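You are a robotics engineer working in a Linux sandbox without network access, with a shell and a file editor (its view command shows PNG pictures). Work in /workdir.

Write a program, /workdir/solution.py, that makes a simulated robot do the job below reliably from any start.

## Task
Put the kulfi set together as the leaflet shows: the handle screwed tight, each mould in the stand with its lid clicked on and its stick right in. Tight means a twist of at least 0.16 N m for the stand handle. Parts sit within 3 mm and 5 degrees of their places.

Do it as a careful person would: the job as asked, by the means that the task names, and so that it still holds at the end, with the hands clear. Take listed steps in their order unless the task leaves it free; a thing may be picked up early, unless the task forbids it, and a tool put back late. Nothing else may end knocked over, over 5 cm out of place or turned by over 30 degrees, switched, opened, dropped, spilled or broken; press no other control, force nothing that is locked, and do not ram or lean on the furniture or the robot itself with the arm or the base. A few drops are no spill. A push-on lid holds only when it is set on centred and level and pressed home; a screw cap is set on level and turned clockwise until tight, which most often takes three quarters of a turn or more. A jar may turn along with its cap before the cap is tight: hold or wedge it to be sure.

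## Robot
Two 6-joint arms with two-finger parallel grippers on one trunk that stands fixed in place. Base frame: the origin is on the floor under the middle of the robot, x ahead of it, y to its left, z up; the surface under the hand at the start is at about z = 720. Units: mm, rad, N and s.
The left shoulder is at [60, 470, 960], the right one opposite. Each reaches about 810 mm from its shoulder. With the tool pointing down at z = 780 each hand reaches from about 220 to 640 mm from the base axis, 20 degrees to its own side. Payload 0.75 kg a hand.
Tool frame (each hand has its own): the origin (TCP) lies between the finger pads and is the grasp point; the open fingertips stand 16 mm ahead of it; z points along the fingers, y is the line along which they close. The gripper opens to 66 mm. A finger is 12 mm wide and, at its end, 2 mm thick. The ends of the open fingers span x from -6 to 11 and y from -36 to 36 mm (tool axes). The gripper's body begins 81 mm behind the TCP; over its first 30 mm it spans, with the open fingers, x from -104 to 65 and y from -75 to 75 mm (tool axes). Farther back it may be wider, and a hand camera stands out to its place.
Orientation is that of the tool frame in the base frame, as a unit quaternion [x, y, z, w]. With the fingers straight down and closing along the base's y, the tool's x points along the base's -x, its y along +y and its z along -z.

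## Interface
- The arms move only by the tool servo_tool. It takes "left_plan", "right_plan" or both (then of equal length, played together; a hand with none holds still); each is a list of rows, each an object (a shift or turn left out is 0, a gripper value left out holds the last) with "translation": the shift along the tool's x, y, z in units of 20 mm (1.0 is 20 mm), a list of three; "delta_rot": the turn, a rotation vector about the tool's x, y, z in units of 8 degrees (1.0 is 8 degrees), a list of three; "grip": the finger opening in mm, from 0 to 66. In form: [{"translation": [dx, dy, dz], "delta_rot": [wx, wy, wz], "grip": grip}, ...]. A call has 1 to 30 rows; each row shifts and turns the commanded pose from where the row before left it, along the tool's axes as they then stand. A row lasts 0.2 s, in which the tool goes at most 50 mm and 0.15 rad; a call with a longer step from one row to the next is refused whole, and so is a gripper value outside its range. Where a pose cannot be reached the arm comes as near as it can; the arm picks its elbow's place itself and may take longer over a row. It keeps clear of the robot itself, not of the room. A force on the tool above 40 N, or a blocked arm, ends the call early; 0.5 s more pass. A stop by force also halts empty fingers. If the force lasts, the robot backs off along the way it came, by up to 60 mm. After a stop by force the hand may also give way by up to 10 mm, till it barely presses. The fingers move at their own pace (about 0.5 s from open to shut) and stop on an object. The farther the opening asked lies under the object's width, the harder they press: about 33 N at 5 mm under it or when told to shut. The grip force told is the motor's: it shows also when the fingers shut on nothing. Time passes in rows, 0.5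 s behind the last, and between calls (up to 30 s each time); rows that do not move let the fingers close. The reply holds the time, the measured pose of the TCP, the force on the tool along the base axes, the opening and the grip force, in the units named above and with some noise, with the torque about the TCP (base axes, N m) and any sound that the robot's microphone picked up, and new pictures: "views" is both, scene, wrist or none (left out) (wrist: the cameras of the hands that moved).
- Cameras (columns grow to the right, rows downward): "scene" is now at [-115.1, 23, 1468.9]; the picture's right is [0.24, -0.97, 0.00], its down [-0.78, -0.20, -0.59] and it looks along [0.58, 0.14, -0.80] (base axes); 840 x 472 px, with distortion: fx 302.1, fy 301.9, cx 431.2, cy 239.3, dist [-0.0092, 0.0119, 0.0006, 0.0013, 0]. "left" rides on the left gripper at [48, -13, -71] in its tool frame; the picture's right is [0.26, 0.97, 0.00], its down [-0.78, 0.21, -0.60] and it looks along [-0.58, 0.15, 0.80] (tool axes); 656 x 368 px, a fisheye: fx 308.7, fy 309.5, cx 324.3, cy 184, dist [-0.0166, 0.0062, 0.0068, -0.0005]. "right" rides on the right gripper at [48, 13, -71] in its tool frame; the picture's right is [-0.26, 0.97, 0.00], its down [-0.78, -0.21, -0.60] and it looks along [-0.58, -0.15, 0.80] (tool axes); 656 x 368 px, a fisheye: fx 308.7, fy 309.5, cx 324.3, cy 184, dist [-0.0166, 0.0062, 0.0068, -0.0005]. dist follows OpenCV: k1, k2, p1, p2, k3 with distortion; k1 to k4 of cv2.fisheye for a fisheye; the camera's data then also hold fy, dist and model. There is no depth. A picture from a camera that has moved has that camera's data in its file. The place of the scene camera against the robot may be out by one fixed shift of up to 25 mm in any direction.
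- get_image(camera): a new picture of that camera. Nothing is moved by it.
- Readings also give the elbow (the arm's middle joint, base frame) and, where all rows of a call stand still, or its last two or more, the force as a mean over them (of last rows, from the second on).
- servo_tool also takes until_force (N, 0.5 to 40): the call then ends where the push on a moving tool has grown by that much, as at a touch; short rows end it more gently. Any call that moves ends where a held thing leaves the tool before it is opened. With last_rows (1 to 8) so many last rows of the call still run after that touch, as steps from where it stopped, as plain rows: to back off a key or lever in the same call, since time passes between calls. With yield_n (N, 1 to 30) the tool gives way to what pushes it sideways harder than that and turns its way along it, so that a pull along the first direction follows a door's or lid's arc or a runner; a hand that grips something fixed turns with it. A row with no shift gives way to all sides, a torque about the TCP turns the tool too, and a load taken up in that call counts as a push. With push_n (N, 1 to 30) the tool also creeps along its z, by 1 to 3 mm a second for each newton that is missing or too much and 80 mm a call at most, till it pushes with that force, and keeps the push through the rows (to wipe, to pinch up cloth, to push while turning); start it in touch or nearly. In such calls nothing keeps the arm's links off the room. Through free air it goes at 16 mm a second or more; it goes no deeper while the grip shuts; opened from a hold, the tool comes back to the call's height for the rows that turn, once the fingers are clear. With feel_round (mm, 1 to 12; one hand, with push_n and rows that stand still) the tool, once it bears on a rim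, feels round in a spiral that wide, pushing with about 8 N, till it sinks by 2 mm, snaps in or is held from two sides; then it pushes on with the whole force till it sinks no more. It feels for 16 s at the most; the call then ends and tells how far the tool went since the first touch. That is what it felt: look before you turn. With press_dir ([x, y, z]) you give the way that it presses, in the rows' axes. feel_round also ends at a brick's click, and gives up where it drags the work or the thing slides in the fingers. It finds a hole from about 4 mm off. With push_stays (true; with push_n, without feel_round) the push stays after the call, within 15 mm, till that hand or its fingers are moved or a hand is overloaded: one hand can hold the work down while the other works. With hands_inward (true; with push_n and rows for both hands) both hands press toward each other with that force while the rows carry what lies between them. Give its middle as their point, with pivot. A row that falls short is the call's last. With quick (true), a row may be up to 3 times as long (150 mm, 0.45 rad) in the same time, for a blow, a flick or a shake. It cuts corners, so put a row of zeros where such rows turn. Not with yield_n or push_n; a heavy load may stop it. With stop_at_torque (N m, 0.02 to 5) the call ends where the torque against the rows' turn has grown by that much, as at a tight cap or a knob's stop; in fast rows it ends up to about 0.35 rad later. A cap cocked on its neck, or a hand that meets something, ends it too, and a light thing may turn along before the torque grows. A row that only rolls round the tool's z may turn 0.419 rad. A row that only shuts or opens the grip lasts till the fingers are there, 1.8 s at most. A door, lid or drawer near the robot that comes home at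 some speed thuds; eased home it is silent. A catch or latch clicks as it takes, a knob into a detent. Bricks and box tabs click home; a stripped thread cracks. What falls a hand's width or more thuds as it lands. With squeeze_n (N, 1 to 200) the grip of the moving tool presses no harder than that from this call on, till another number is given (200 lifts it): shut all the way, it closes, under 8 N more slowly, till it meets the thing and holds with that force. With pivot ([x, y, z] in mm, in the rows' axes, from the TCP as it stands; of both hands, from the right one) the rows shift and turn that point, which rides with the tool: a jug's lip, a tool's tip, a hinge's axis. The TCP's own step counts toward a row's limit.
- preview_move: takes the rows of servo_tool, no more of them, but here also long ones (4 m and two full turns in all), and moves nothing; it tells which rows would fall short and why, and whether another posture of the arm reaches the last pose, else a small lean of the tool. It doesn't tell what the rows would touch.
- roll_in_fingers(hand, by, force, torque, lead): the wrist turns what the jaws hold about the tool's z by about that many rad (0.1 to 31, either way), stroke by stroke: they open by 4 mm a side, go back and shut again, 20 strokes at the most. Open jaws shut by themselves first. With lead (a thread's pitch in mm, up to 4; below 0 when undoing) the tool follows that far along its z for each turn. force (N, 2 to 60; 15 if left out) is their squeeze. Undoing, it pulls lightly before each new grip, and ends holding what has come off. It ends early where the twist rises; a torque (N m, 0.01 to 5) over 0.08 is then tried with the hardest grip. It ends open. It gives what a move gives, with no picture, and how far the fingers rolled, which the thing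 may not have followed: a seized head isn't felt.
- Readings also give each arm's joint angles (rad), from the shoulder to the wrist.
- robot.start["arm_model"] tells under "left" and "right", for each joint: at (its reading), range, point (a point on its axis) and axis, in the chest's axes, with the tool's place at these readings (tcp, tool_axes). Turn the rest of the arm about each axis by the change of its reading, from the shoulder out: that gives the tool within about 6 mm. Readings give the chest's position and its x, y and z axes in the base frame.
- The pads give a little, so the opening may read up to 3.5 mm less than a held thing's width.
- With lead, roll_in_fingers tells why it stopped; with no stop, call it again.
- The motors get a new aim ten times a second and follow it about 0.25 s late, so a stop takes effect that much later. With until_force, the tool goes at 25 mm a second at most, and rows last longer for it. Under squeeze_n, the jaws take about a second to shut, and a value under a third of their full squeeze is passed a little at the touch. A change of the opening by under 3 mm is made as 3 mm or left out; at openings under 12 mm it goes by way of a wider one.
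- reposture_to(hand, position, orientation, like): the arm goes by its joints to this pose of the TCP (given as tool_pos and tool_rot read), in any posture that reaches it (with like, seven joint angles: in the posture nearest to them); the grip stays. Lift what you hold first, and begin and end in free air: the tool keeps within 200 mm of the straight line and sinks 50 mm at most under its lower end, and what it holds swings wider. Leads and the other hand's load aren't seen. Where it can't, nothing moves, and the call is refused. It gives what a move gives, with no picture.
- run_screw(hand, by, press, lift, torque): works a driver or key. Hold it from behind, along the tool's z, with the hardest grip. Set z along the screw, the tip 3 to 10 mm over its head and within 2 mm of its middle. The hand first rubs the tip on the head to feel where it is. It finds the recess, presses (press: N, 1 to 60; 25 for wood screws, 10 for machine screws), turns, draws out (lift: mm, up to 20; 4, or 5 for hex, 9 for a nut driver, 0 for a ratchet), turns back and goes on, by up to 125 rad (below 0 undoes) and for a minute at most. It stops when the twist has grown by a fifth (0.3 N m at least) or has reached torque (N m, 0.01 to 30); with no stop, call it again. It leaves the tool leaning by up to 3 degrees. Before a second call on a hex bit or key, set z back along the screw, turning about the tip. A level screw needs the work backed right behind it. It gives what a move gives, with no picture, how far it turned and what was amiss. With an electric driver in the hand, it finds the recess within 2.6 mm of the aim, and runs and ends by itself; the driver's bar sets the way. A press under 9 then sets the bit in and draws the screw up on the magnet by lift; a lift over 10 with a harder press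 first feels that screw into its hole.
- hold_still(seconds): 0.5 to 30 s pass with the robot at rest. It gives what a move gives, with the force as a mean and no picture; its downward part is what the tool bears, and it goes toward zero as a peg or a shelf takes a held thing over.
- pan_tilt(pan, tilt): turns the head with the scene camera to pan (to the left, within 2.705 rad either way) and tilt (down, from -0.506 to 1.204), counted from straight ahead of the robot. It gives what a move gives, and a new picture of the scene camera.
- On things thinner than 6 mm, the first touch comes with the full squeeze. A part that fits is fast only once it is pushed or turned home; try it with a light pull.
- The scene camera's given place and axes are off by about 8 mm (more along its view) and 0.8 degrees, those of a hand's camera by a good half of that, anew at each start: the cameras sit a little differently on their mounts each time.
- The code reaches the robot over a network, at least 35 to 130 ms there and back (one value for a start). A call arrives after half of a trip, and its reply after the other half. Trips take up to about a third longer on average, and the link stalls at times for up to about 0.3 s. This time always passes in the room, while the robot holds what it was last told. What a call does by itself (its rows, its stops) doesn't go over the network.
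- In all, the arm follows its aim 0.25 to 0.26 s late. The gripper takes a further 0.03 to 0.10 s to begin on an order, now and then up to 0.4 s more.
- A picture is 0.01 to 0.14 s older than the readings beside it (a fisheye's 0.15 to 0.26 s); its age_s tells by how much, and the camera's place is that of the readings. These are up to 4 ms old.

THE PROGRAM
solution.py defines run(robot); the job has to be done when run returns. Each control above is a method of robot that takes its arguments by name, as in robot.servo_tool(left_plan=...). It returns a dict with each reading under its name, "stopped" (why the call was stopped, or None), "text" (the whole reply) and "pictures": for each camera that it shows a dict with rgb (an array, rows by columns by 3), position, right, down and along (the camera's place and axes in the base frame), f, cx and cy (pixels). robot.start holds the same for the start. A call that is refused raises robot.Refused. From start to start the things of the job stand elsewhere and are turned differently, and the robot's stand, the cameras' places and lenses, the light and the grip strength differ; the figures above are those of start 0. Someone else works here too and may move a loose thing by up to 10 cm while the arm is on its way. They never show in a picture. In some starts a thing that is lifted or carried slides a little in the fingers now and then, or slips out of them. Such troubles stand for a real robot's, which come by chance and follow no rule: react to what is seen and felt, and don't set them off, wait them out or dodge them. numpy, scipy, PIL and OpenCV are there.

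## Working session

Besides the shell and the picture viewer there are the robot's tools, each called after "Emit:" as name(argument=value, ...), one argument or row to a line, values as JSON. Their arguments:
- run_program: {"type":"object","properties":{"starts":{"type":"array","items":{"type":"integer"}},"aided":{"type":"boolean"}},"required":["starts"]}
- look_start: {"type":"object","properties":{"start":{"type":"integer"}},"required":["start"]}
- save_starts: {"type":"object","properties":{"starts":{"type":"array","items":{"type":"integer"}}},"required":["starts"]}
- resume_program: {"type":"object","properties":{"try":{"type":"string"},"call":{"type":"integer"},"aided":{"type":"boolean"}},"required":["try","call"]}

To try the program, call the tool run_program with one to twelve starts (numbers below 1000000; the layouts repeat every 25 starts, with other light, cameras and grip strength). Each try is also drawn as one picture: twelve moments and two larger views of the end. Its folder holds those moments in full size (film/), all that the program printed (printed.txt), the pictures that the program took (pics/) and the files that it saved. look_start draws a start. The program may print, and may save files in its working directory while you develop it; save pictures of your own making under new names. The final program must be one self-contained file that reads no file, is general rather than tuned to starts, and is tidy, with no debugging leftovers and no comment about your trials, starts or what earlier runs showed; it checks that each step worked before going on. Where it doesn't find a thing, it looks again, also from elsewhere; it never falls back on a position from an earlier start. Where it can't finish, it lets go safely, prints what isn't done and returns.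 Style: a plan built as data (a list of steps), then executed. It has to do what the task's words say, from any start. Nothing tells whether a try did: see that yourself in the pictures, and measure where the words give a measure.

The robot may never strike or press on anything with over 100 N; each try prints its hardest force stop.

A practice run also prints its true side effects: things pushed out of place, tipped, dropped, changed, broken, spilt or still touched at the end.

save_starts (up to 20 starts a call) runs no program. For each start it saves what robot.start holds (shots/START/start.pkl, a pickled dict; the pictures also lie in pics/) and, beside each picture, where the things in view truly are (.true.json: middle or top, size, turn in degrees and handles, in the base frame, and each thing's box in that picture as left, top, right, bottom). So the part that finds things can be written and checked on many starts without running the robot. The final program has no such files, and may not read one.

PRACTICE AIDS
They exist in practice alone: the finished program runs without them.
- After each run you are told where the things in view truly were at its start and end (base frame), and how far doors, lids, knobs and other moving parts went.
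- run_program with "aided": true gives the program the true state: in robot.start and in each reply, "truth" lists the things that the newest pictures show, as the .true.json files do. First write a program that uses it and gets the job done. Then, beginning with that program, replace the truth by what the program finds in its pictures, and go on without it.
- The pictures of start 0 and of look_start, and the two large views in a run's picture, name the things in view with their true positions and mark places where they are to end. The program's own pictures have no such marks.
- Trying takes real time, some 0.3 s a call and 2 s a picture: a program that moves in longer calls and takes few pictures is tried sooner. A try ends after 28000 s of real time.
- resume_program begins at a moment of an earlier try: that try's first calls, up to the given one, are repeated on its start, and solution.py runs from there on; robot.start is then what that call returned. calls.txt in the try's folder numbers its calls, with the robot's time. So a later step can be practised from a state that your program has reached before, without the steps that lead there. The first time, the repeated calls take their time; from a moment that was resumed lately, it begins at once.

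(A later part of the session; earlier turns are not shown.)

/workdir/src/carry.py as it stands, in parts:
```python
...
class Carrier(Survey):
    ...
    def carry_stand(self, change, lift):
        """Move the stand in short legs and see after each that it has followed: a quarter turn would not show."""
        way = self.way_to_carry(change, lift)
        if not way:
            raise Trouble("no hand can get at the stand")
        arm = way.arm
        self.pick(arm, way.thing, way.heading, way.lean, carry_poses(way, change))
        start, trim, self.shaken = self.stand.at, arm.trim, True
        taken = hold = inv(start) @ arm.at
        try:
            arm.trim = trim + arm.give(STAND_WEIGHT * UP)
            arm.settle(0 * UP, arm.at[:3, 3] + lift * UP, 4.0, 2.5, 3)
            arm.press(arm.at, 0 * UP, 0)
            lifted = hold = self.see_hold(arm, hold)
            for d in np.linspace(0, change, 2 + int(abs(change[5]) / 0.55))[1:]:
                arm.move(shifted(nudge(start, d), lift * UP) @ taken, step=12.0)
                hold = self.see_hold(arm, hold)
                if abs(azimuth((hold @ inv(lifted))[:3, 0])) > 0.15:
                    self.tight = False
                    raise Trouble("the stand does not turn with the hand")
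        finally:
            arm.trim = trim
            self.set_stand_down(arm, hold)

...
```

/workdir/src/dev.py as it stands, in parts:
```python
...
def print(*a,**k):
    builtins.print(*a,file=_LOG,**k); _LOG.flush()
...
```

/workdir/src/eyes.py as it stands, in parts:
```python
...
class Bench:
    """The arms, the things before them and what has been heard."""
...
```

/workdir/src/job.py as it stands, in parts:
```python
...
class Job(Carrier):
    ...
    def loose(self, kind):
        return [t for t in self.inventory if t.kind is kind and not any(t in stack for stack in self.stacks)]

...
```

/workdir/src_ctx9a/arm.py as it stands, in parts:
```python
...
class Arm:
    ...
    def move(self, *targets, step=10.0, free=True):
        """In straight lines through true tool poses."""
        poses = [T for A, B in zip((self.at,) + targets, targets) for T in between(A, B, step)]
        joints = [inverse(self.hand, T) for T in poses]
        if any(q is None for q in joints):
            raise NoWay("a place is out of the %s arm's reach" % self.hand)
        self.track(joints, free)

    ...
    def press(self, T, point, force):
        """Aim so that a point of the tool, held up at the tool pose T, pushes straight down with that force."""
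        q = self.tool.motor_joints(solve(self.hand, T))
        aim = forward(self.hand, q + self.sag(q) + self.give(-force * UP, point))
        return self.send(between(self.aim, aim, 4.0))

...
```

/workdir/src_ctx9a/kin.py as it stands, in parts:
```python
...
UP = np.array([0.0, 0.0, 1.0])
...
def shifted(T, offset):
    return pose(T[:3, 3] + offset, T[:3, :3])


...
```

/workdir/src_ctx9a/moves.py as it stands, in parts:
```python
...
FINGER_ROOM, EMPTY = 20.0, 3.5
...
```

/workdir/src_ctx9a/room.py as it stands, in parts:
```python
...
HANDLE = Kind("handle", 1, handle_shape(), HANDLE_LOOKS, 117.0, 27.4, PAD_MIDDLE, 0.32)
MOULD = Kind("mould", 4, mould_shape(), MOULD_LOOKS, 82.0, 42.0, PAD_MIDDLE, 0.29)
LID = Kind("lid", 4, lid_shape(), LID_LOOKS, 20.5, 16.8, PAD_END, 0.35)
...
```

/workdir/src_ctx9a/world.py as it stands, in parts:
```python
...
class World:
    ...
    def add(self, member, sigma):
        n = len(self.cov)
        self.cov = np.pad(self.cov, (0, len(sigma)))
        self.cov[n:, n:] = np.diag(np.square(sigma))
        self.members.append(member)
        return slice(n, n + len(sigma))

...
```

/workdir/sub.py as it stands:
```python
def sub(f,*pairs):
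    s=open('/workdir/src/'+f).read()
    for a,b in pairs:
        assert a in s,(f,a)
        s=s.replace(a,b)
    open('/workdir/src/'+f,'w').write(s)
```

```bash
cd /workdir; for s in 94 101; do grep -v EXTRA runs/038_start$s/log.txt | grep -B16 -m1 "TROUBLE.*stopped" | cut -c1-220; echo; done; grep -h -A12 PROVOKED runs/038_start*/log.txt | grep "released" | tr -d '\n'; echo; grep -h released runs/038_start*/log.txt | tr -d '\n' | sed 's/ *released//g'
```

```text
  look 43 left stand n572 s0.66-0.03 x1 | 
  look 45 left stand n499 s0.60-0.03 x1 | 
    miss [ 2.  -0.1 -2.6]
    miss [-0.3  0.5 -0.9]
    miss [ 0.  0. 15.]
    miss [-4.3  3.6 -1.4]
    miss [ 1.1 -0.9  8.8]
  look 52 left stand n485 s0.60-0.06 x1 | 
hanging z 17.7 tilt [ 4.  -3.8] lag 0.009 t 107.2 tcp [588.32  37.43 812.82] F [ 16.9 -14.3  -9.7] M [0.11 0.25 0.01] w 7.1 lag [-0. -0. -4. -3.  8. -0.]
  look 56 left stand n478 s0.62-0.06 x0 | 
hanging z 0.4 tilt [-0.2 -0.1] lag 0.038 t 111.5 tcp [576.27  47.33 794.35] F [ 15.2 -13.8  -6.6] M [ 0.16  0.08 -0.03] w 7.1 lag [  6. -17.  11.  -2.  -2.   5.]
    level [ 0.1   0.04 -0.47]
down t 111.5 tcp [576.27  47.33 794.35] F [ 15.2 -13.8  -6.6] M [ 0.16  0.08 -0.03] w 7.1 lag [  6. -17.  11.  -2.  -2.   5.]
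  look 59 left stand n586 s0.66-0.05 x1 | 
   ('TRUE', [580.0, 43.0, 754.0], 126.0, 0, [720.0, 788.0], 'est', [580.8, 43.3, 754.6], 0.0)
    released [-0.29  0.36  0.47]
TROUBLE 59 t 115.8 set the handle on the stand: stopped in row 3 (left hand): the force on the tool passed its limit at 40 N (the readings are from after the stop); the commanded pose is now the measured one

    miss [-1.9 -1.4  6.9]
    miss [-1.  -1.5 -5.1]
  look 346 right stand n139 s0.67-0.11 x2 | 
hanging z 15.0 tilt [3.2 3.3] lag 0.009 t 590.8 tcp [381.14  60.09 908.96] F [ -6.8  -8.3 -11.9] M [ 0.1  -0.22 -0.05] w 26.4 lag [ 0.  2. -2.  0. -2. -0.]
  look 350 right stand n149 s0.67-0.11 x2 | 
hanging z 3.5 tilt [-4.5 -6.3] lag 0.031 t 595.4 tcp [371.1   47.15 896.29] F [12.2 16.1 -1.3] M [-0.07  0.06 -0.11] w 26.2 lag [ 6. -6. -1.  2.  7. -2.]
    level [ 4.55  6.39 -3.17]
  look 352 right stand n220 s0.66-0.09 x4 | 
hanging z 1.1 tilt [-1.4 -1. ] lag 0.009 t 597.8 tcp [374.26  51.82 894.2 ] F [ -6.6 -11.5  -1.9] M [-0.07  0.18 -0.08] w 26.4 lag [  6.  23. -18.   0.   4.  -3.]
    level [ 1.39  1.04 -0.97]
down t 597.8 tcp [374.26  51.82 894.2 ] F [ -6.6 -11.5  -1.9] M [-0.07  0.18 -0.08] w 26.4 lag [  6.  23. -18.   0.   4.  -3.]
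PROVOKED 2 353
  look 356 right  | 
  look 358 left stand n377 s0.73-0.03 x11 | 
   ('TRUE', [379.0, 58.0, 754.0], 58.0, 0, [720.0, 788.0], 'est', [375.6, 54.3, 753.7], 0.0)
    released [-1.55 -1.29  1.05]
TROUBLE 358 t 611.4 click lid 3 on: stopped in row 4 (right hand): the force on the tool passed its limit at 40 N (the readings are from after the stop); the commanded pose is now the measured one

    released [-1.55 -1.29  1.05]    released [ 2.59 -5.35 -0.32]    released [ 0.07  1.16 -0.08]    released [-9.19  8.62  0.12]    released [-1.32 -0.15  0.35]    released [ 0.55 -0.09 -0.5 ]    released [-0.28 -0.18  0.57]    released [-0.44  2.53  0.99]    released [-0.78 -0.79 -0.09]    released [13.49 -5.06  0.56]    released [ 2.12 -0.69  0.54]    released [-2.28  3.86  0.4 ]    released [ 1.57 -1.1   0.49]    released [ 1.86 -0.12  0.43]    released [-0.72 -0.73  0.32]    released [0.22 1.24 1.12]
 [-0.16 -0.19 -0.37] [-1.55 -1.29  1.05] [ 0.38 -0.14  0.91] [ 2.59 -5.35 -0.32] [ 0.14  0.47 -0.17] [-0.33  0.22  0.33] [0.41 0.15 0.17] [ 0.07  1.16 -0.08] [-9.19  8.62  0.12] [ 0.01  0.76 -0.37] [ 1.7  -0.61  0.88] [-1.32 -0.15  0.35] [ 0.55 -0.09 -0.5 ] [ 0.05 -0.23  0.1 ] [ 0.29 -0.15  0.23] [-0.28 -0.18  0.57] [-0.44  2.53  0.99] [ 0.32  0.5  -0.38] [ 2.09 -1.52  0.67] [-0.78 -0.79 -0.09] [13.49 -5.06  0.56] [-0.29  0.36  0.47] [-0.07  0.22  0.68] [0.05 0.13 0.35] [0.17 0.12 0.16] [ 0.01 -1.    0.45] [ 2.12 -0.69  0.54] [-2.28  3.86  0.4 ] [0.53 0.08 0.78] [ 0.32  0.05 -0.12] [ 1.57 -1.1   0.49] [ 1.86 -0.12  0.43] [-0.29 -0.33  0.14] [ 0.64 -0.1   0.21] [ 0.15 -0.28  0.63] [-0.72 -0.73  0.32] [0.22 1.24 1.12]
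```

```bash
cd /workdir && sed -n '/def carry_stand/,$p' src_ctx8b/carry.py; cat > t54.py <<'E'
import pickle,glob,sys,numpy as np
np.set_printoptions(precision=1,suppress=True,linewidth=200)
def load(f):
    F=open(f,'rb')
    while True:
        try: yield pickle.load(F)
        except Exception: return
for f,ns in (('038_start94',(53,74,92,110)),('038_start101',(347,)),('038_start113',(57,)),('038_start99',(55,))):
    M=[d for d in load('runs/%s/fits.pkl'%f) if 'q0' in d]
    for n in ns:
        for d in M:
            if n-7<=d['n']<=n+4: print(f,d['n'],d['t'],d['by'],'dq',(d['q']-d['q0'])*1e3,'lead',(d['a']-d['q'])*1e3,'F',d['F'][:3],'q',d['q'])
        print()
E
python3 t54.py | cut -c1-230 | head -60
```

```text
    def carry_stand(self, change, lift):
        way = self.way_to_carry(change, lift)
        if not way:
            raise Trouble("no hand can get at the stand")
        arm = way.arm
        self.pick(arm, way.thing, way.heading, way.lean, carry_poses(way, change))
        start, hold, trim = self.stand.at, inv(self.stand.at) @ arm.at, arm.trim
        try:
            arm.trim = trim + arm.give(STAND_WEIGHT * UP)
            arm.settle(0 * UP, arm.at[:3, 3] + lift * UP, 4.0, 2.5, 3)
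            self.state(arm, "lifted")  #dev
            arm.move(*[shifted(nudge(start, d), lift * UP) @ hold for d in np.linspace(0, change, 5)], step=12.0)
            self.state(arm, "carried")  #dev
        finally:
            arm.trim = trim
            self.set_stand_down(arm, hold)

    def set_stand_down(self, arm, hold):
        """Leave the stand under the hand, which has had the pose hold in the stand's axes."""
        T = inv(self.world.table.at) @ arm.at @ inv(hold)
        self.stand.frame.reset(self.world.table, pose(T[:3, 3] * (1, 1, 0), rot_z(azimuth(T[:3, 0]))), 3 * SLID)
        if arm.width > EMPTY:
            arm.move(self.stand.at @ hold, step=3.0, free=False)
            arm.creep(0 * UP, (self.stand.at @ hold)[:3, 3] - UP, free=False)
        self.state(arm, "down")  #dev
        let_go(arm)
        self.confirm(self.stand, arm)
038_start94 46 99.2 creep dq [  1.6  10.4 -13.3  -1.1  -0.9   1.9] lead [  7.1  -8.  -21.1  -6.6  -0.1   8.4] F [-11.9   9.5   3.4] q [-0.7  1.   0.9  0.   0.6  0. ]
038_start94 47 100.3 grip dq [  1.8   4.8 -12.1  -8.8  12.2   7.4] lead [  5.3 -12.8  -9.    2.2 -12.4   1. ] F [-12.3   9.5   2.8] q [-0.7  1.   0.9  0.   0.6  0. ]
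038_start94 48 102.7 creep dq [   0.5   20.6 -110.8   -2.3  121.8    3.8] lead [  2.6 -36.4  -4.3   5.3 -24.9  -4.6] F [-18.1  14.   -2.8] q [-0.7  1.   0.8  0.   0.7  0. ]
038_start94 49 104.3 creep dq [ 0.1  0.1 24.6  0.1  4.3 -0.1] lead [  2.  -75.6  -0.3   5.6 -18.7  -5.1] F [ 20.2 -18.1 -13.5] q [-0.7  1.   0.8  0.   0.7  0. ]
038_start94 50 106.0 creep dq [ -0.1  -0.3 -44.1  -0.2  47.4   0.7] lead [  1.6 -60.  -20.3   5.7 -17.3  -5.9] F [ -3.    1.3 -10.9] q [-0.7  1.   0.8  0.   0.7  0. ]
038_start94 51 107.2 press dq [ 0.1  0.   4.9  3.6 -9.1 -0.3] lead [  1.3 -55.6 -14.6   0.6 -11.4  -0.6] F [ 16.9 -14.3  -9.7] q [-0.7  1.   0.8  0.   0.7  0. ]
038_start94 55 111.5 track dq [   1.8  -52.9  128.7  -16.8 -133.7   16.1] lead [  7.7 -40.7   0.8  -7.4  -5.8   8. ] F [ 15.2 -13.8  -6.6] q [-0.7  1.   1.  -0.   0.6  0.1]
038_start94 57 112.9 grip dq [-0.1 -0.7  7.4  5.1 -1.6 -2. ] lead [  7.8 -40.   -6.7 -12.5  -4.2  10. ] F [ 13.5 -11.8  -4.9] q [-0.7  1.   1.  -0.   0.6  0.1]

038_start94 67 126.8 creep dq [  0.5   9.2 -35.6  -0.8  22.7   0.2] lead [ -4.   -4.5 -32.3   4.7   7.3  -9. ] F [-15.8  12.4   1.9] q [-0.7  1.1  0.6 -0.1  1.   0.4]
038_start94 68 127.8 grip dq [-0.2  0.1 -0.1  1.1 -0.4 -0. ] lead [ -3.8  -4.7 -32.2   3.6   7.7  -8.9] F [-2.   1.4  1.9] q [-0.7  1.1  0.6 -0.1  1.   0.4]
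038_start94 69 129.9 creep dq [  -1.5   29.9 -101.    14.5   96.3  -14.4] lead [ -2.7 -26.7 -25.5  -3.8  -2.9  -7.8] F [-19.8  16.3  -4.1] q [-0.7  1.2  0.5 -0.1  1.1  0.3]
038_start94 70 131.3 creep dq [ -0.1   2.5 -32.1   2.1  28.5  -4.8] lead [ -4.1 -25.8 -28.6  -3.1   0.   -9. ] F [-10.7   8.9  -4. ] q [-0.7  1.2  0.5 -0.1  1.1  0.3]
038_start94 71 132.5 creep dq [ 0.2  0.8  3.9 -0.2 -0.3 -0.3] lead [ -0.7 -45.4  -8.8  -5.   -4.   -4.1] F [11.  -7.4 -5.4] q [-0.7  1.2  0.5 -0.1  1.1  0.3]
038_start94 72 133.6 press dq [ 0.1 -0.7  1.1 -0.   5.2  0.1] lead [  0.8 -40.8 -19.4  -4.7  -8.1  -3.4] F [-10.7   8.6  -6.3] q [-0.7  1.2  0.5 -0.1  1.1  0.3]
038_start94 76 137.8 track dq [  -0.1  -75.1  163.5  -13.3 -141.8   18.3] lead [  5.5 -39.3  -7.3  -2.9   4.2   6.7] F [ 18.  -15.3  -5.7] q [-0.7  1.   0.8 -0.1  0.9  0.3]
038_start94 78 139.2 grip dq [-0.  -0.1  0.4 -0.1  0.6 -0. ] lead [  5.5 -39.3  -7.7  -2.8   3.7   6.7] F [ 13.5 -11.4  -4.9] q [-0.7  1.   0.8 -0.1  0.9  0.3]

038_start94 85 149.9 track dq [  0.4  67.8 -37.2   2.3 -35.   -5. ] lead [  6.   -9.7 -19.   -8.1  -4.2   1. ] F [-12.    9.5   3.4] q [-0.7  1.   0.9  0.   0.8 -0. ]
038_start94 87 151.6 creep dq [ 0.5  9.7 -3.2 -0.4 -7.1 -1.6] lead [  4.7 -12.2 -11.2  -7.1  -8.8   1.4] F [-12.   10.5   2.4] q [-0.7  1.   0.9  0.   0.8 -0. ]
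038_start94 88 152.7 grip dq [ 0.2  0.4 -1.2 -4.   0.5 -0.3] lead [  4.5 -12.6 -10.1  -3.1  -9.3   1.6] F [-13.2  11.2   3.2] q [-0.7  1.   0.9  0.   0.8 -0. ]
038_start94 89 155.1 creep dq [ -0.    8.4 -81.4  -3.   99.1   0.1] lead [  3.2 -26.7 -20.4  -0.6 -11.    1.7] F [-16.8  13.9  -4.8] q [-0.7  1.   0.8  0.   0.9 -0. ]
038_start94 90 156.3 press dq [-0.2  1.5 -2.7 -0.1 -1.4 -0.1] lead [  0.8 -44.3  -9.4  -0.7 -10.7  -3.8] F [10.7 -8.9 -6.6] q [-0.7  1.   0.8  0.   0.9 -0. ]
038_start94 94 160.6 track dq [ -1.2 -38.9  87.    4.6 -83.7  -6.9] lead [ -4.6 -37.8  -5.3  -5.6   2.2   2.6] F [ 16.3 -12.1  -4.4] q [-0.7  1.   1.  -0.   0.8  0. ]
038_start94 96 162.0 grip dq [ 0.1  0.1  2.4 -4.1  4.3  0.6] lead [ -4.8 -38.   -7.7  -1.5  -2.2   2. ] F [11.5 -9.6 -5. ] q [-0.7  1.   1.  -0.   0.8  0. ]

038_start94 103 172.6 track dq [  0.7  81.6 -61.3 -10.5 -15.2   8.5] lead [  5.  -10.3 -19.7   3.8   0.2  -2.5] F [-11.6   9.7   2.5] q [-0.7  0.9  1.   0.   0.8  0. ]
038_start94 105 174.1 creep dq [ 1.8  5.6 -1.8 -1.6 -0.2  2.5] lead [  5.6  -9.4 -21.4   3.9  -2.5  -1.8] F [-10.5   8.1   2.3] q [-0.7  0.9  1.   0.   0.8  0. ]
038_start94 106 175.4 creep dq [ 0.7  1.6 -5.  -0.6  0.   1. ] lead [  6.   -9.4 -20.4   3.8  -0.2  -1.3] F [-12.7  10.    2.1] q [-0.7  0.9  1.   0.   0.8  0. ]
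038_start94 107 176.5 grip dq [-0.1  0.   0.2  2.  -1.8 -0.2] lead [  6.   -9.4 -20.5   1.8   1.6  -1.1] F [-1.8  2.3  2.5] q [-0.7  0.9  1.   0.   0.8  0. ]
038_start94 108 179.1 creep dq [ -0.5   3.8 -82.6   3.6 111.7   0. ] lead [  6.4 -27.9 -31.2  -2.7  -2.1   0.2] F [-12.4  10.5  -5.5] q [-0.7  0.9  0.9  0.   0.9  0. ]
038_start94 109 180.4 creep dq [ 0.1 -0.1 12.5 -0.3 -5.3 -1.3] lead [  4.4 -49.1 -12.7  -1.2  -6.6  -1.1] F [ 11.6 -10.2  -8.4] q [-0.7  0.9  0.9  0.   0.9  0. ]
038_start94 110 181.4 press dq [ 0.1  0.3  2.5  2.4  0.  -3.4] lead [  0.7 -42.4 -23.9  -4.4  -4.7   1.8] F [-4.4  5.4 -7. ] q [-0.7  0.9  0.9  0.   0.9  0. ]
038_start94 112 186.1 track dq [ -85.4 -468.5  915.4 -405.5 -420.3  774.7] lead [ -3.5 -49.2  -7.8 -11.5  -4.3   6.9] F [  8.6  -8.3 -11.7] q [-0.8  0.5  1.9 -0.4  0.4  0.8]
038_start94 114 188.8 track dq [-15.2  53.3 -57.6  96.3  58.4 -99.2] lead [ -2.9  -0.7 -23.8  -2.3  -4.3  -4. ] F [-10.8  12.9   7.7] q [-0.8  0.5  1.8 -0.3  0.5  0.7]

038_start101 341 584.3 grip dq [-0.2  1.  -1.   1.8  0.2 -2.1] lead [  9.8 -24.1  11.    3.7 -12.6  -5.4] F [ 1.  -0.3  3.2] q [ 1.   0.8  0.9  0.3  1.  -0.7]
038_start101 342 586.6 creep dq [   0.2   44.9 -121.   -19.6  115.4   24.3] lead [  9.5 -40.1 -14.4   7.5 -14.3   3.6] F [-11.6 -18.5  -9.7] q [ 1.   0.8  0.8  0.2  1.1 -0.6]
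038_start101 343 588.4 creep dq [ -0.1  -0.7 -39.3   0.1  45.6  -0. ] lead [ -0.4 -46.1 -13.3   6.8 -13.9   4.9] F [-11.5 -15.5  -9.9] q [ 1.   0.8  0.8  0.2  1.2 -0.6]
038_start101 344 589.6 creep dq [ 0.   2.3 11.9 -0.2 -4.9  2. ] lead [ -1.2 -69.5   6.3   8.4 -18.9  -0.6] F [ 9.3 14.6 -6.3] q [ 1.   0.9  0.8  0.2  1.2 -0.6]
038_start101 345 590.8 press dq [-0.1 -1.8  1.  -0.1  3.2  0.1] lead [  4.1 -64.4  -5.4   9.4 -18.7  -1. ] F [ -6.8  -8.3 -11.9] q [ 1.   0.8  0.8  0.2  1.2 -0.6]
038_start101 349 595.4 track dq [  -0.1  -96.   180.4   13.6 -141.3  -36.3] lead [ 10.1 -42.7   1.6   5.4  -4.1  -3.3] F [12.2 16.1 -1.3] q [ 1.   0.7  1.   0.2  1.  -0.6]
038_start101 351 597.8 creep dq [ -0.4  20.3 -28.    2.1  -0.   -0.4] lead [ 10.2 -14.7 -15.7   3.9  -7.   -4. ] F [ -6.6 -11.5  -1.9] q [ 1.   0.8  1.   0.2  1.  -0.6]

038_start113 50 109.1 track dq [  5.1  80.9 -52.3  12.1 -30.1  -6.4] lead [  5.1  -9.6 -21.1  -3.9   0.    2.5] F [-12.4 -11.4   2.8] q [ 0.7  1.   1.   0.2  0.8 -0.4]
038_start113 52 110.7 creep dq [  0.1   0.   10.4   3.  -13.5  -4.2] lead [  4.2 -21.2  -0.6  -3.3  -5.5   1. ] F [6.2 6.7 0.1] q [ 0.7  1.   1.   0.2  0.8 -0.4]
038_start113 53 111.7 grip dq [-0.4 -0.1  3.1 -1.1 -3.8  0.2] lead [  4.6 -21.   -3.7  -2.1  -1.7   0.8] F [8.7 7.8 1.3] q [ 0.7  1.   1.   0.2  0.8 -0.4]
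038_start113 54 114.1 creep dq [ -2.6   6.9 -83.4 -12.9 106.1   4.8] lead [ -4.2 -21.6 -32.2   1.3  -1.9   5. ] F [-17.8 -15.3  -4. ] q [ 0.7  1.   0.9  0.2  0.9 -0.4]
038_start113 55 115.4 press dq [-0.  -0.2 -0.4 -1.   3.9  0.1] lead [  0.5 -38.1 -21.    3.2  -9.2   0.2] F [-4.3 -1.5 -6.9] q [ 0.7  1.   0.9  0.2  0.9 -0.4]
038_start113 59 119.5 track dq [  0.6 -26.   62.7   7.7 -76.1 -13.7] lead [ -8.5 -43.8   9.6   6.9  -5.9  -7.7] F [14.4 15.3 -4.6] q [ 0.8  0.9  1.1  0.1  0.7 -0.2]
038_start113 61 121.8 grip dq [-0.1 -0.3  1.3 -0.6 -2.4 -1.6] lead [ -8.5 -43.5   8.2   7.5  -3.5  -6.1] F [2.2 0.9 0. ] q [ 0.8  0.9  1.1  0.1  0.7 -0.2]

038_start99 48 95.0 track dq [ -0.2  79.6 -70.1  18.9  -6.9 -13.9] lead [  4.9  -7.2 -22.9  -2.9  -1.9   1.1] F [-11.5 -11.7   3.7] q [ 0.8  0.9  1.1  0.   0.5 -0. ]
038_start99 50 96.5 creep dq [ 0.5 13.2 -8.6 -0.  -5.   0.4] lead [  4.1  -9.1 -22.6  -2.3   0.2  -0.1] F [-10.8 -10.7   2.9] q [ 0.8  0.9  1.1  0.   0.5 -0. ]
038_start99 51 97.4 grip dq [ 0.4  0.6 -4.3 -5.2  5.4 -0.4] lead [  3.6  -9.7 -18.3   2.8  -5.2   0.3] F [-11.3 -11.7   2. ] q [ 0.8  0.9  1.1  0.   0.5 -0. ]
038_start99 52 100.0 creep dq [ -0.4   5.2 -78.5  -1.6 113.4   0. ] lead [  3.1 -31.4 -36.8   1.3  -5.1   3.5] F [-4.3 -4.4 -5.1] q [ 0.8  0.9  1.   0.   0.6 -0. ]
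038_start99 53 101.2 press dq [-0.2 -0.1  0.1 -3.3  2.1 -0.1] lead [ -0.5 -44.5 -25.1   2.6 -10.   -2.8] F [ 1.2  1.2 -8.6] q [ 0.8  0.9  1.   0.   0.6 -0. ]
038_start99 57 105.8 track dq [ -1.  -10.5  29.7   7.3 -40.1  -9.6] lead [ -8.7 -41.2   3.8  13.9  -6.9 -15.7] F [13.8 14.9 -5.9] q [ 0.8  0.9  1.1  0.   0.5 -0.1]
038_start99 59 107.1 grip dq [ -3.3  -1.2   6.3  19.3  -0.5 -16. ] lead [ -5.4 -40.   -2.5  -5.4  -6.3   0.3] F [11.7 13.1 -6.3] q [ 0.8  0.9  1.1  0.1  0.5 -0.1]
```

```bash
cd /workdir && grep -l "force on the tool passed" runs/0[23]*/log.txt runs/03*/printed.txt 2>/dev/null | tr '\n' ' '; echo; ls -d runs/*_start{44,69,38,63,88,24} 2>/dev/null | tr '\n' ' '; echo; for f in $(ls runs/*_start{44,69}/log.txt runs/031_start63/log.txt runs/036_start63/log.txt); do echo $f; grep -m1 -A40 "^STAND" $f | grep -m4 "^STAND\|^lifted\|^carried\|^hanging" | cut -c1-200; done; grep -n "lift = " src_ctx8b/carry.py
```

```text
runs/036_start88/log.txt runs/038_start101/log.txt runs/038_start113/log.txt runs/038_start94/log.txt runs/038_start99/log.txt runs/036_start88/printed.txt runs/037_start113/printed.txt runs/037_start94/printed.txt runs/037_start99/printed.txt runs/038_start101/printed.txt runs/038_start113/printed.txt runs/038_start94/printed.txt runs/038_start99/printed.txt 
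runs/024_start38 runs/024_start44 runs/027_start63 runs/028_start69 runs/029_start69 runs/030_start69 runs/031_start63 runs/033_start24 runs/033_start88 runs/034_start88 runs/036_start63 runs/036_start88 
runs/024_start44/log.txt
STAND [589.67  32.53] [-212.5    56.94   -0.79] 10.0 ['mould']
lifted t 109.0 tcp [583.57  37.27 804.23] F [ 9.7 -9.  -6.7] M [0.15 0.22 0.02] w 7.0 lag [-3. -5.  8.  2. -3. -3.]
carried t 114.2 tcp [377.69  97.21 805.9 ] F [  8.9  -8.2 -12.2] M [ 0.11 -0.07  0.07] w 7.0 lag [ -6. -10.  10.  -7.   6.   6.]
runs/028_start69/log.txt
runs/029_start69/log.txt
runs/030_start69/log.txt
runs/031_start63/log.txt
STAND [514.16 -17.5 ] [-173.87   46.59   -0.79] 10.0 ['mould']
lifted t 266.4 tcp [513.24 -17.71 802.26] F [-16.8 -14.8  -2.9] M [ 0.11 -0.08  0.06] w 7.1 lag [-6. 15. -7. -0. -0. -0.]
carried t 271.0 tcp [332.7   30.79 804.8 ] F [ -4.6 -12.8  -3.2] M [0.01 0.08 0.09] w 7.1 lag [  4.  17. -10.  -7.   3.   7.]
runs/036_start63/log.txt
STAND [514.27 -17.18] [-173.87   46.59   -0.79] 15.0 ['mould']
hanging z 12.6 of 12.7 tilt [0.02 0.02] lag 0.003 t 101.5 tcp [512.53 -22.59 806.63] F [16.3 15.7 -9.3] M [-0.1   0.09  0.04] w 7.1 lag [ -5. -16.  11.   2.  -4.  -1.]
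hanging z 11.6 of 11.5 tilt [-0.03 -0.02] lag -0.024 t 104.5 tcp [422.4    1.84 805.48] F [ 11.6  15.2 -12.2] M [-0.17  0.12  0.06] w 7.1 lag [  5. -13.   2.  -4.   5.   8.]
hanging z 17.8 of 19.6 tilt [-0.03 -0.01] lag -0.027 t 107.8 tcp [335.25  29.07 811.46] F [ -4.5 -14.6  -3.7] M [0.03 0.1  0.13] w 7.1 lag [ 4. 18. -9. -5.  2.  5.]
92:                lift = 38.0 if swept - blocking else 10.0
```

```bash
cd /workdir; grep -v EXTRA runs/038_start99/log.txt | grep -B26 -A8 "TROUBLE 103" | cut -c1-200; echo; grep -B8 -A10 "TROUBLE 152" runs/038_start72/log.txt | cut -c1-260
```

```text
    miss [-2.1 -1.   2.1]
  look 72 right stand n506 s0.59-0.05 x1 | 
hanging z 12.6 tilt [1.6 3.3] lag -0.011 t 123.3 tcp [516.61  -2.16 807.63] F [ 0.6 -0.2 -8.4] M [ 0.19 -0.03  0.06] w 7.1 lag [-0.  0.  0.  4. -2. -2.]
  look 74 right stand n507 s0.57-0.05 x0 | 
hanging z 20.1 tilt [-2.7 -5.5] lag -0.000 t 127.3 tcp [412.97  99.56 814.86] F [-11.7 -17.4  -2.7] M [ 0.12 -0.08 -0.1 ] w 7.1 lag [  5.  18. -11.   1.   3.  -3.]
  look 76 right stand n511 s0.56-0.05 x0 | 
hanging z -0.1 tilt [-0.7 -0.2] lag 0.003 t 130.4 tcp [413.45 101.43 794.94] F [-12.1 -19.4   5.6] M [-0.12  0.    0.05] w 7.1 lag [  4.  15.  -5.  -2. -10.   6.]
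    level [ 0.3   0.09 -0.19]
down t 130.4 tcp [413.45 101.43 794.94] F [-12.1 -19.4   5.6] M [-0.12  0.    0.05] w 7.1 lag [  4.  15.  -5.  -2. -10.   6.]
  look 79 right stand n606 s0.61-0.05 x1 | 
   ('TRUE', [412.0, 107.0, 754.0], -85.0, 0, [720.0, 788.0], 'est', [415.0, 105.5, 754.2], 0.0)
    released [ 0.64 -0.1   0.21]
CHOOSE handle left lean 53 pick 2.4 all 4.5
CHOOSE handle left lean 53 pick 2.4 all 4.5
  look 82 left handle n52 s0.78-0.12 x14 | 
  look 84 left handle n54 s0.74-0.11 x7 | 
  look 86 left handle n51 s0.76-0.12 x4 | 
    miss [-2.   0.3  1.3]
    miss [ 0.5  3.4 -2.7]
    miss [ 0.2 -2.2  5.3]
  look 92 left handle n42 s0.65-0.16 x4 | 
  look 96 left handle n43 s0.70-0.13 x2 | 
  look 99 right stand!! n813 s0.17-0.02 x1; stand!! n795 s0.19-0.04 x2; stand!! n776 s0.20-0.05 x4; handle n102 s0.70-0.08 x5 | 
  look 100 right stand!! n811 s0.15-0.00 x1; stand!! n792 s0.17-0.04 x2; stand!! n794 s0.20-0.05 x2 | 
  look 101 right stand!! n810 s0.16-0.00 x1; stand!! n793 s0.17-0.04 x2; stand!! n782 s0.20-0.05 x2 | 
  look 103 right stand!! n778 s0.14-0.02 x1; stand!! n742 s0.14-0.04 x2; stand!! n755 s0.19-0.05 x6 | 
TROUBLE 103 t 179.3 set the handle on the stand: the stand is not where it was left
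  CHECKPOINT s00 call 103 t 179.3
  look 104 left handle n45 s0.57-0.12 x1 | 
  spot stand 0 ('TRUE', [391.0, 56.0, 754.0], -84.0, 0, [720.0, 788.0], 'est', [396.0, 56.0, 755.1], 0.1)
  look 110 right stand n796 s0.63-0.04 x4 | 
  CHECKPOINT s01 call 110 t 199.2
  look 113 left handle!! n46 s0.36-0.12 x33; handle n48 s0.73-0.19 x3 | 
  look 115 right stand n795 s0.62-0.03 x2; handle n106 s0.70-0.07 x3 | 
  look 118 left handle n48 s0.60-0.12 x1 | 

  foot [ 0.01 -0.12 53.32] ('TRUE', [422.0, 98.0, 839.0], -109.0, 0, [774.0, 903.0], 'est', [418.7, 99.0, 837.4], 0.2) ('TRUE', [422.0, 98.0, 754.0], 3.0, 0, [720.0, 788.0], 'est', [418.8, 98.9, 753.9], 0.0)
    miss [-0.1 -0.3 -0.9]
  EXTRA 142 {'stopped in row 8 (left hand)': 'the held thing left the tool; the commanded pose is now the measured one'}
rolled True 0.12 2.09 t 264.2 tcp [411.99 100.93 890.56] F [-1.9  0.5  6.9] M [-0.07 -0.23  0.  ] w 0.0 lag [ 1. 21.  7.  1. -2. -0.]
  look 147 right stand!! n748 s0.24-0.04 x1; stand!! n738 s0.26-0.04 x5; stand!! n729 s0.36-0.05 x11; handle!! n95 s0.30-0.08 x10; handle!! n113 s0.37-0.11 x14; handle!! n82 s0.45-0.15 x3 | 
  look 148 right stand!! n747 s0.23-0.04 x0; stand!! n757 s0.24-0.04 x2; stand!! n729 s0.37-0.05 x11 | handle!!,n104,s0.26-0.07,x3
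  look 152 left stand!! n694 s0.18-0.05 x4; stand!! n719 s0.21-0.05 x8; stand n678 s0.55-0.05 x5 | 
   ('TRUE', [440.0, 110.0, 754.0], -11.0, 0, [720.0, 788.0], 'est', [436.6, 111.0, 753.7], 0.0)
TROUBLE 152 t 281.6 screw the handle tight: the handle is not to be seen at the stand
  CHECKPOINT s00 call 152 t 281.6
  CHECKPOINT s02 call 152 t 281.6
  look 156 right stand n736 s0.60-0.00 x1; handle n122 s0.78-0.00 x5 | 
  foot [ 0.02 -0.03 53.57] ('TRUE', [440.0, 110.0, 839.0], -118.0, 0, [774.0, 903.0], 'est', [436.3, 111.1, 837.6], 0.2) ('TRUE', [440.0, 110.0, 754.0], -11.0, 0, [720.0, 788.0], 'est', [436.5, 111.1, 753.8], 0.0)
    miss [-0.6 -0.5  0.6]
  EXTRA 160 {'stopped in row 3 (left hand)': 'the torque grew by the amount asked; the commanded pose is now the measured one'}
rolled True 0.12 0.13 t 299.5 tcp [435.31 112.17 890.65] F [-2.4  2.4  6.9] M [-0.15  0.04  0.  ] w 24.2 lag [-0. 22.  7.  0.  2.  4.]
  look 165 right stand n750 s0.60-0.04 x1; handle n102 s0.69-0.05 x1 | 
  foot [ 0.01 -0.03 53.14] ('TRUE', [440.0, 110.0, 839.0], -119.0, 0, [774.0, 903.0], 'est', [436.2, 111.4, 837.1], 0.2) ('TRUE', [440.0, 110.0, 754.0], -7.0, 0, [720.0, 788.0], 'est', [436.2, 111.3, 753.8], 0.0)
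    miss [-0.5  0.2 -1.5]
```

```bash
cd /workdir && python3 - <<'E'
from sub import sub
sub('carry.py',('''            arm.press(arm.at, 0 * UP, 0)
''',''),('@ taken, step=12.0)','@ taken, step=5.0)'))
E
cat > src/exp17.py <<'E'
_DONE=set()
def dev_release(J,arm):
    stage=sum(not J.loose(k) for k in (HANDLE,MOULD,LID))
    if stage>=2 and stage not in _DONE and arm.width>EMPTY:
        _DONE.add(stage)
        arm.move(shifted(arm.at,(35 if stage==2 else 55)*UP),step=5.0,free=False); print('PROVOKED',stage,J.robot.n)
Bench.dev_release=dev_release
E
./clean.sh >/dev/null 2>&1; ./mk.sh dev exp17 && python3 dry.py 19 2>&1 | cut -c1-200
```

```text
== 19 cpu 44 robot 840 pics 223
STAND [589.  35.] [-212.5    56.94    0.52] 15.0 ['mould'] | handle L 12 0.0 all 0.0 | mould L 24 0.0 all 0.6 | mould L 24 0.0 all 1.0 | mould L 24 0.0 all 1.3 | STAND [376.76  91.32] [0.   0.   1.83]
```

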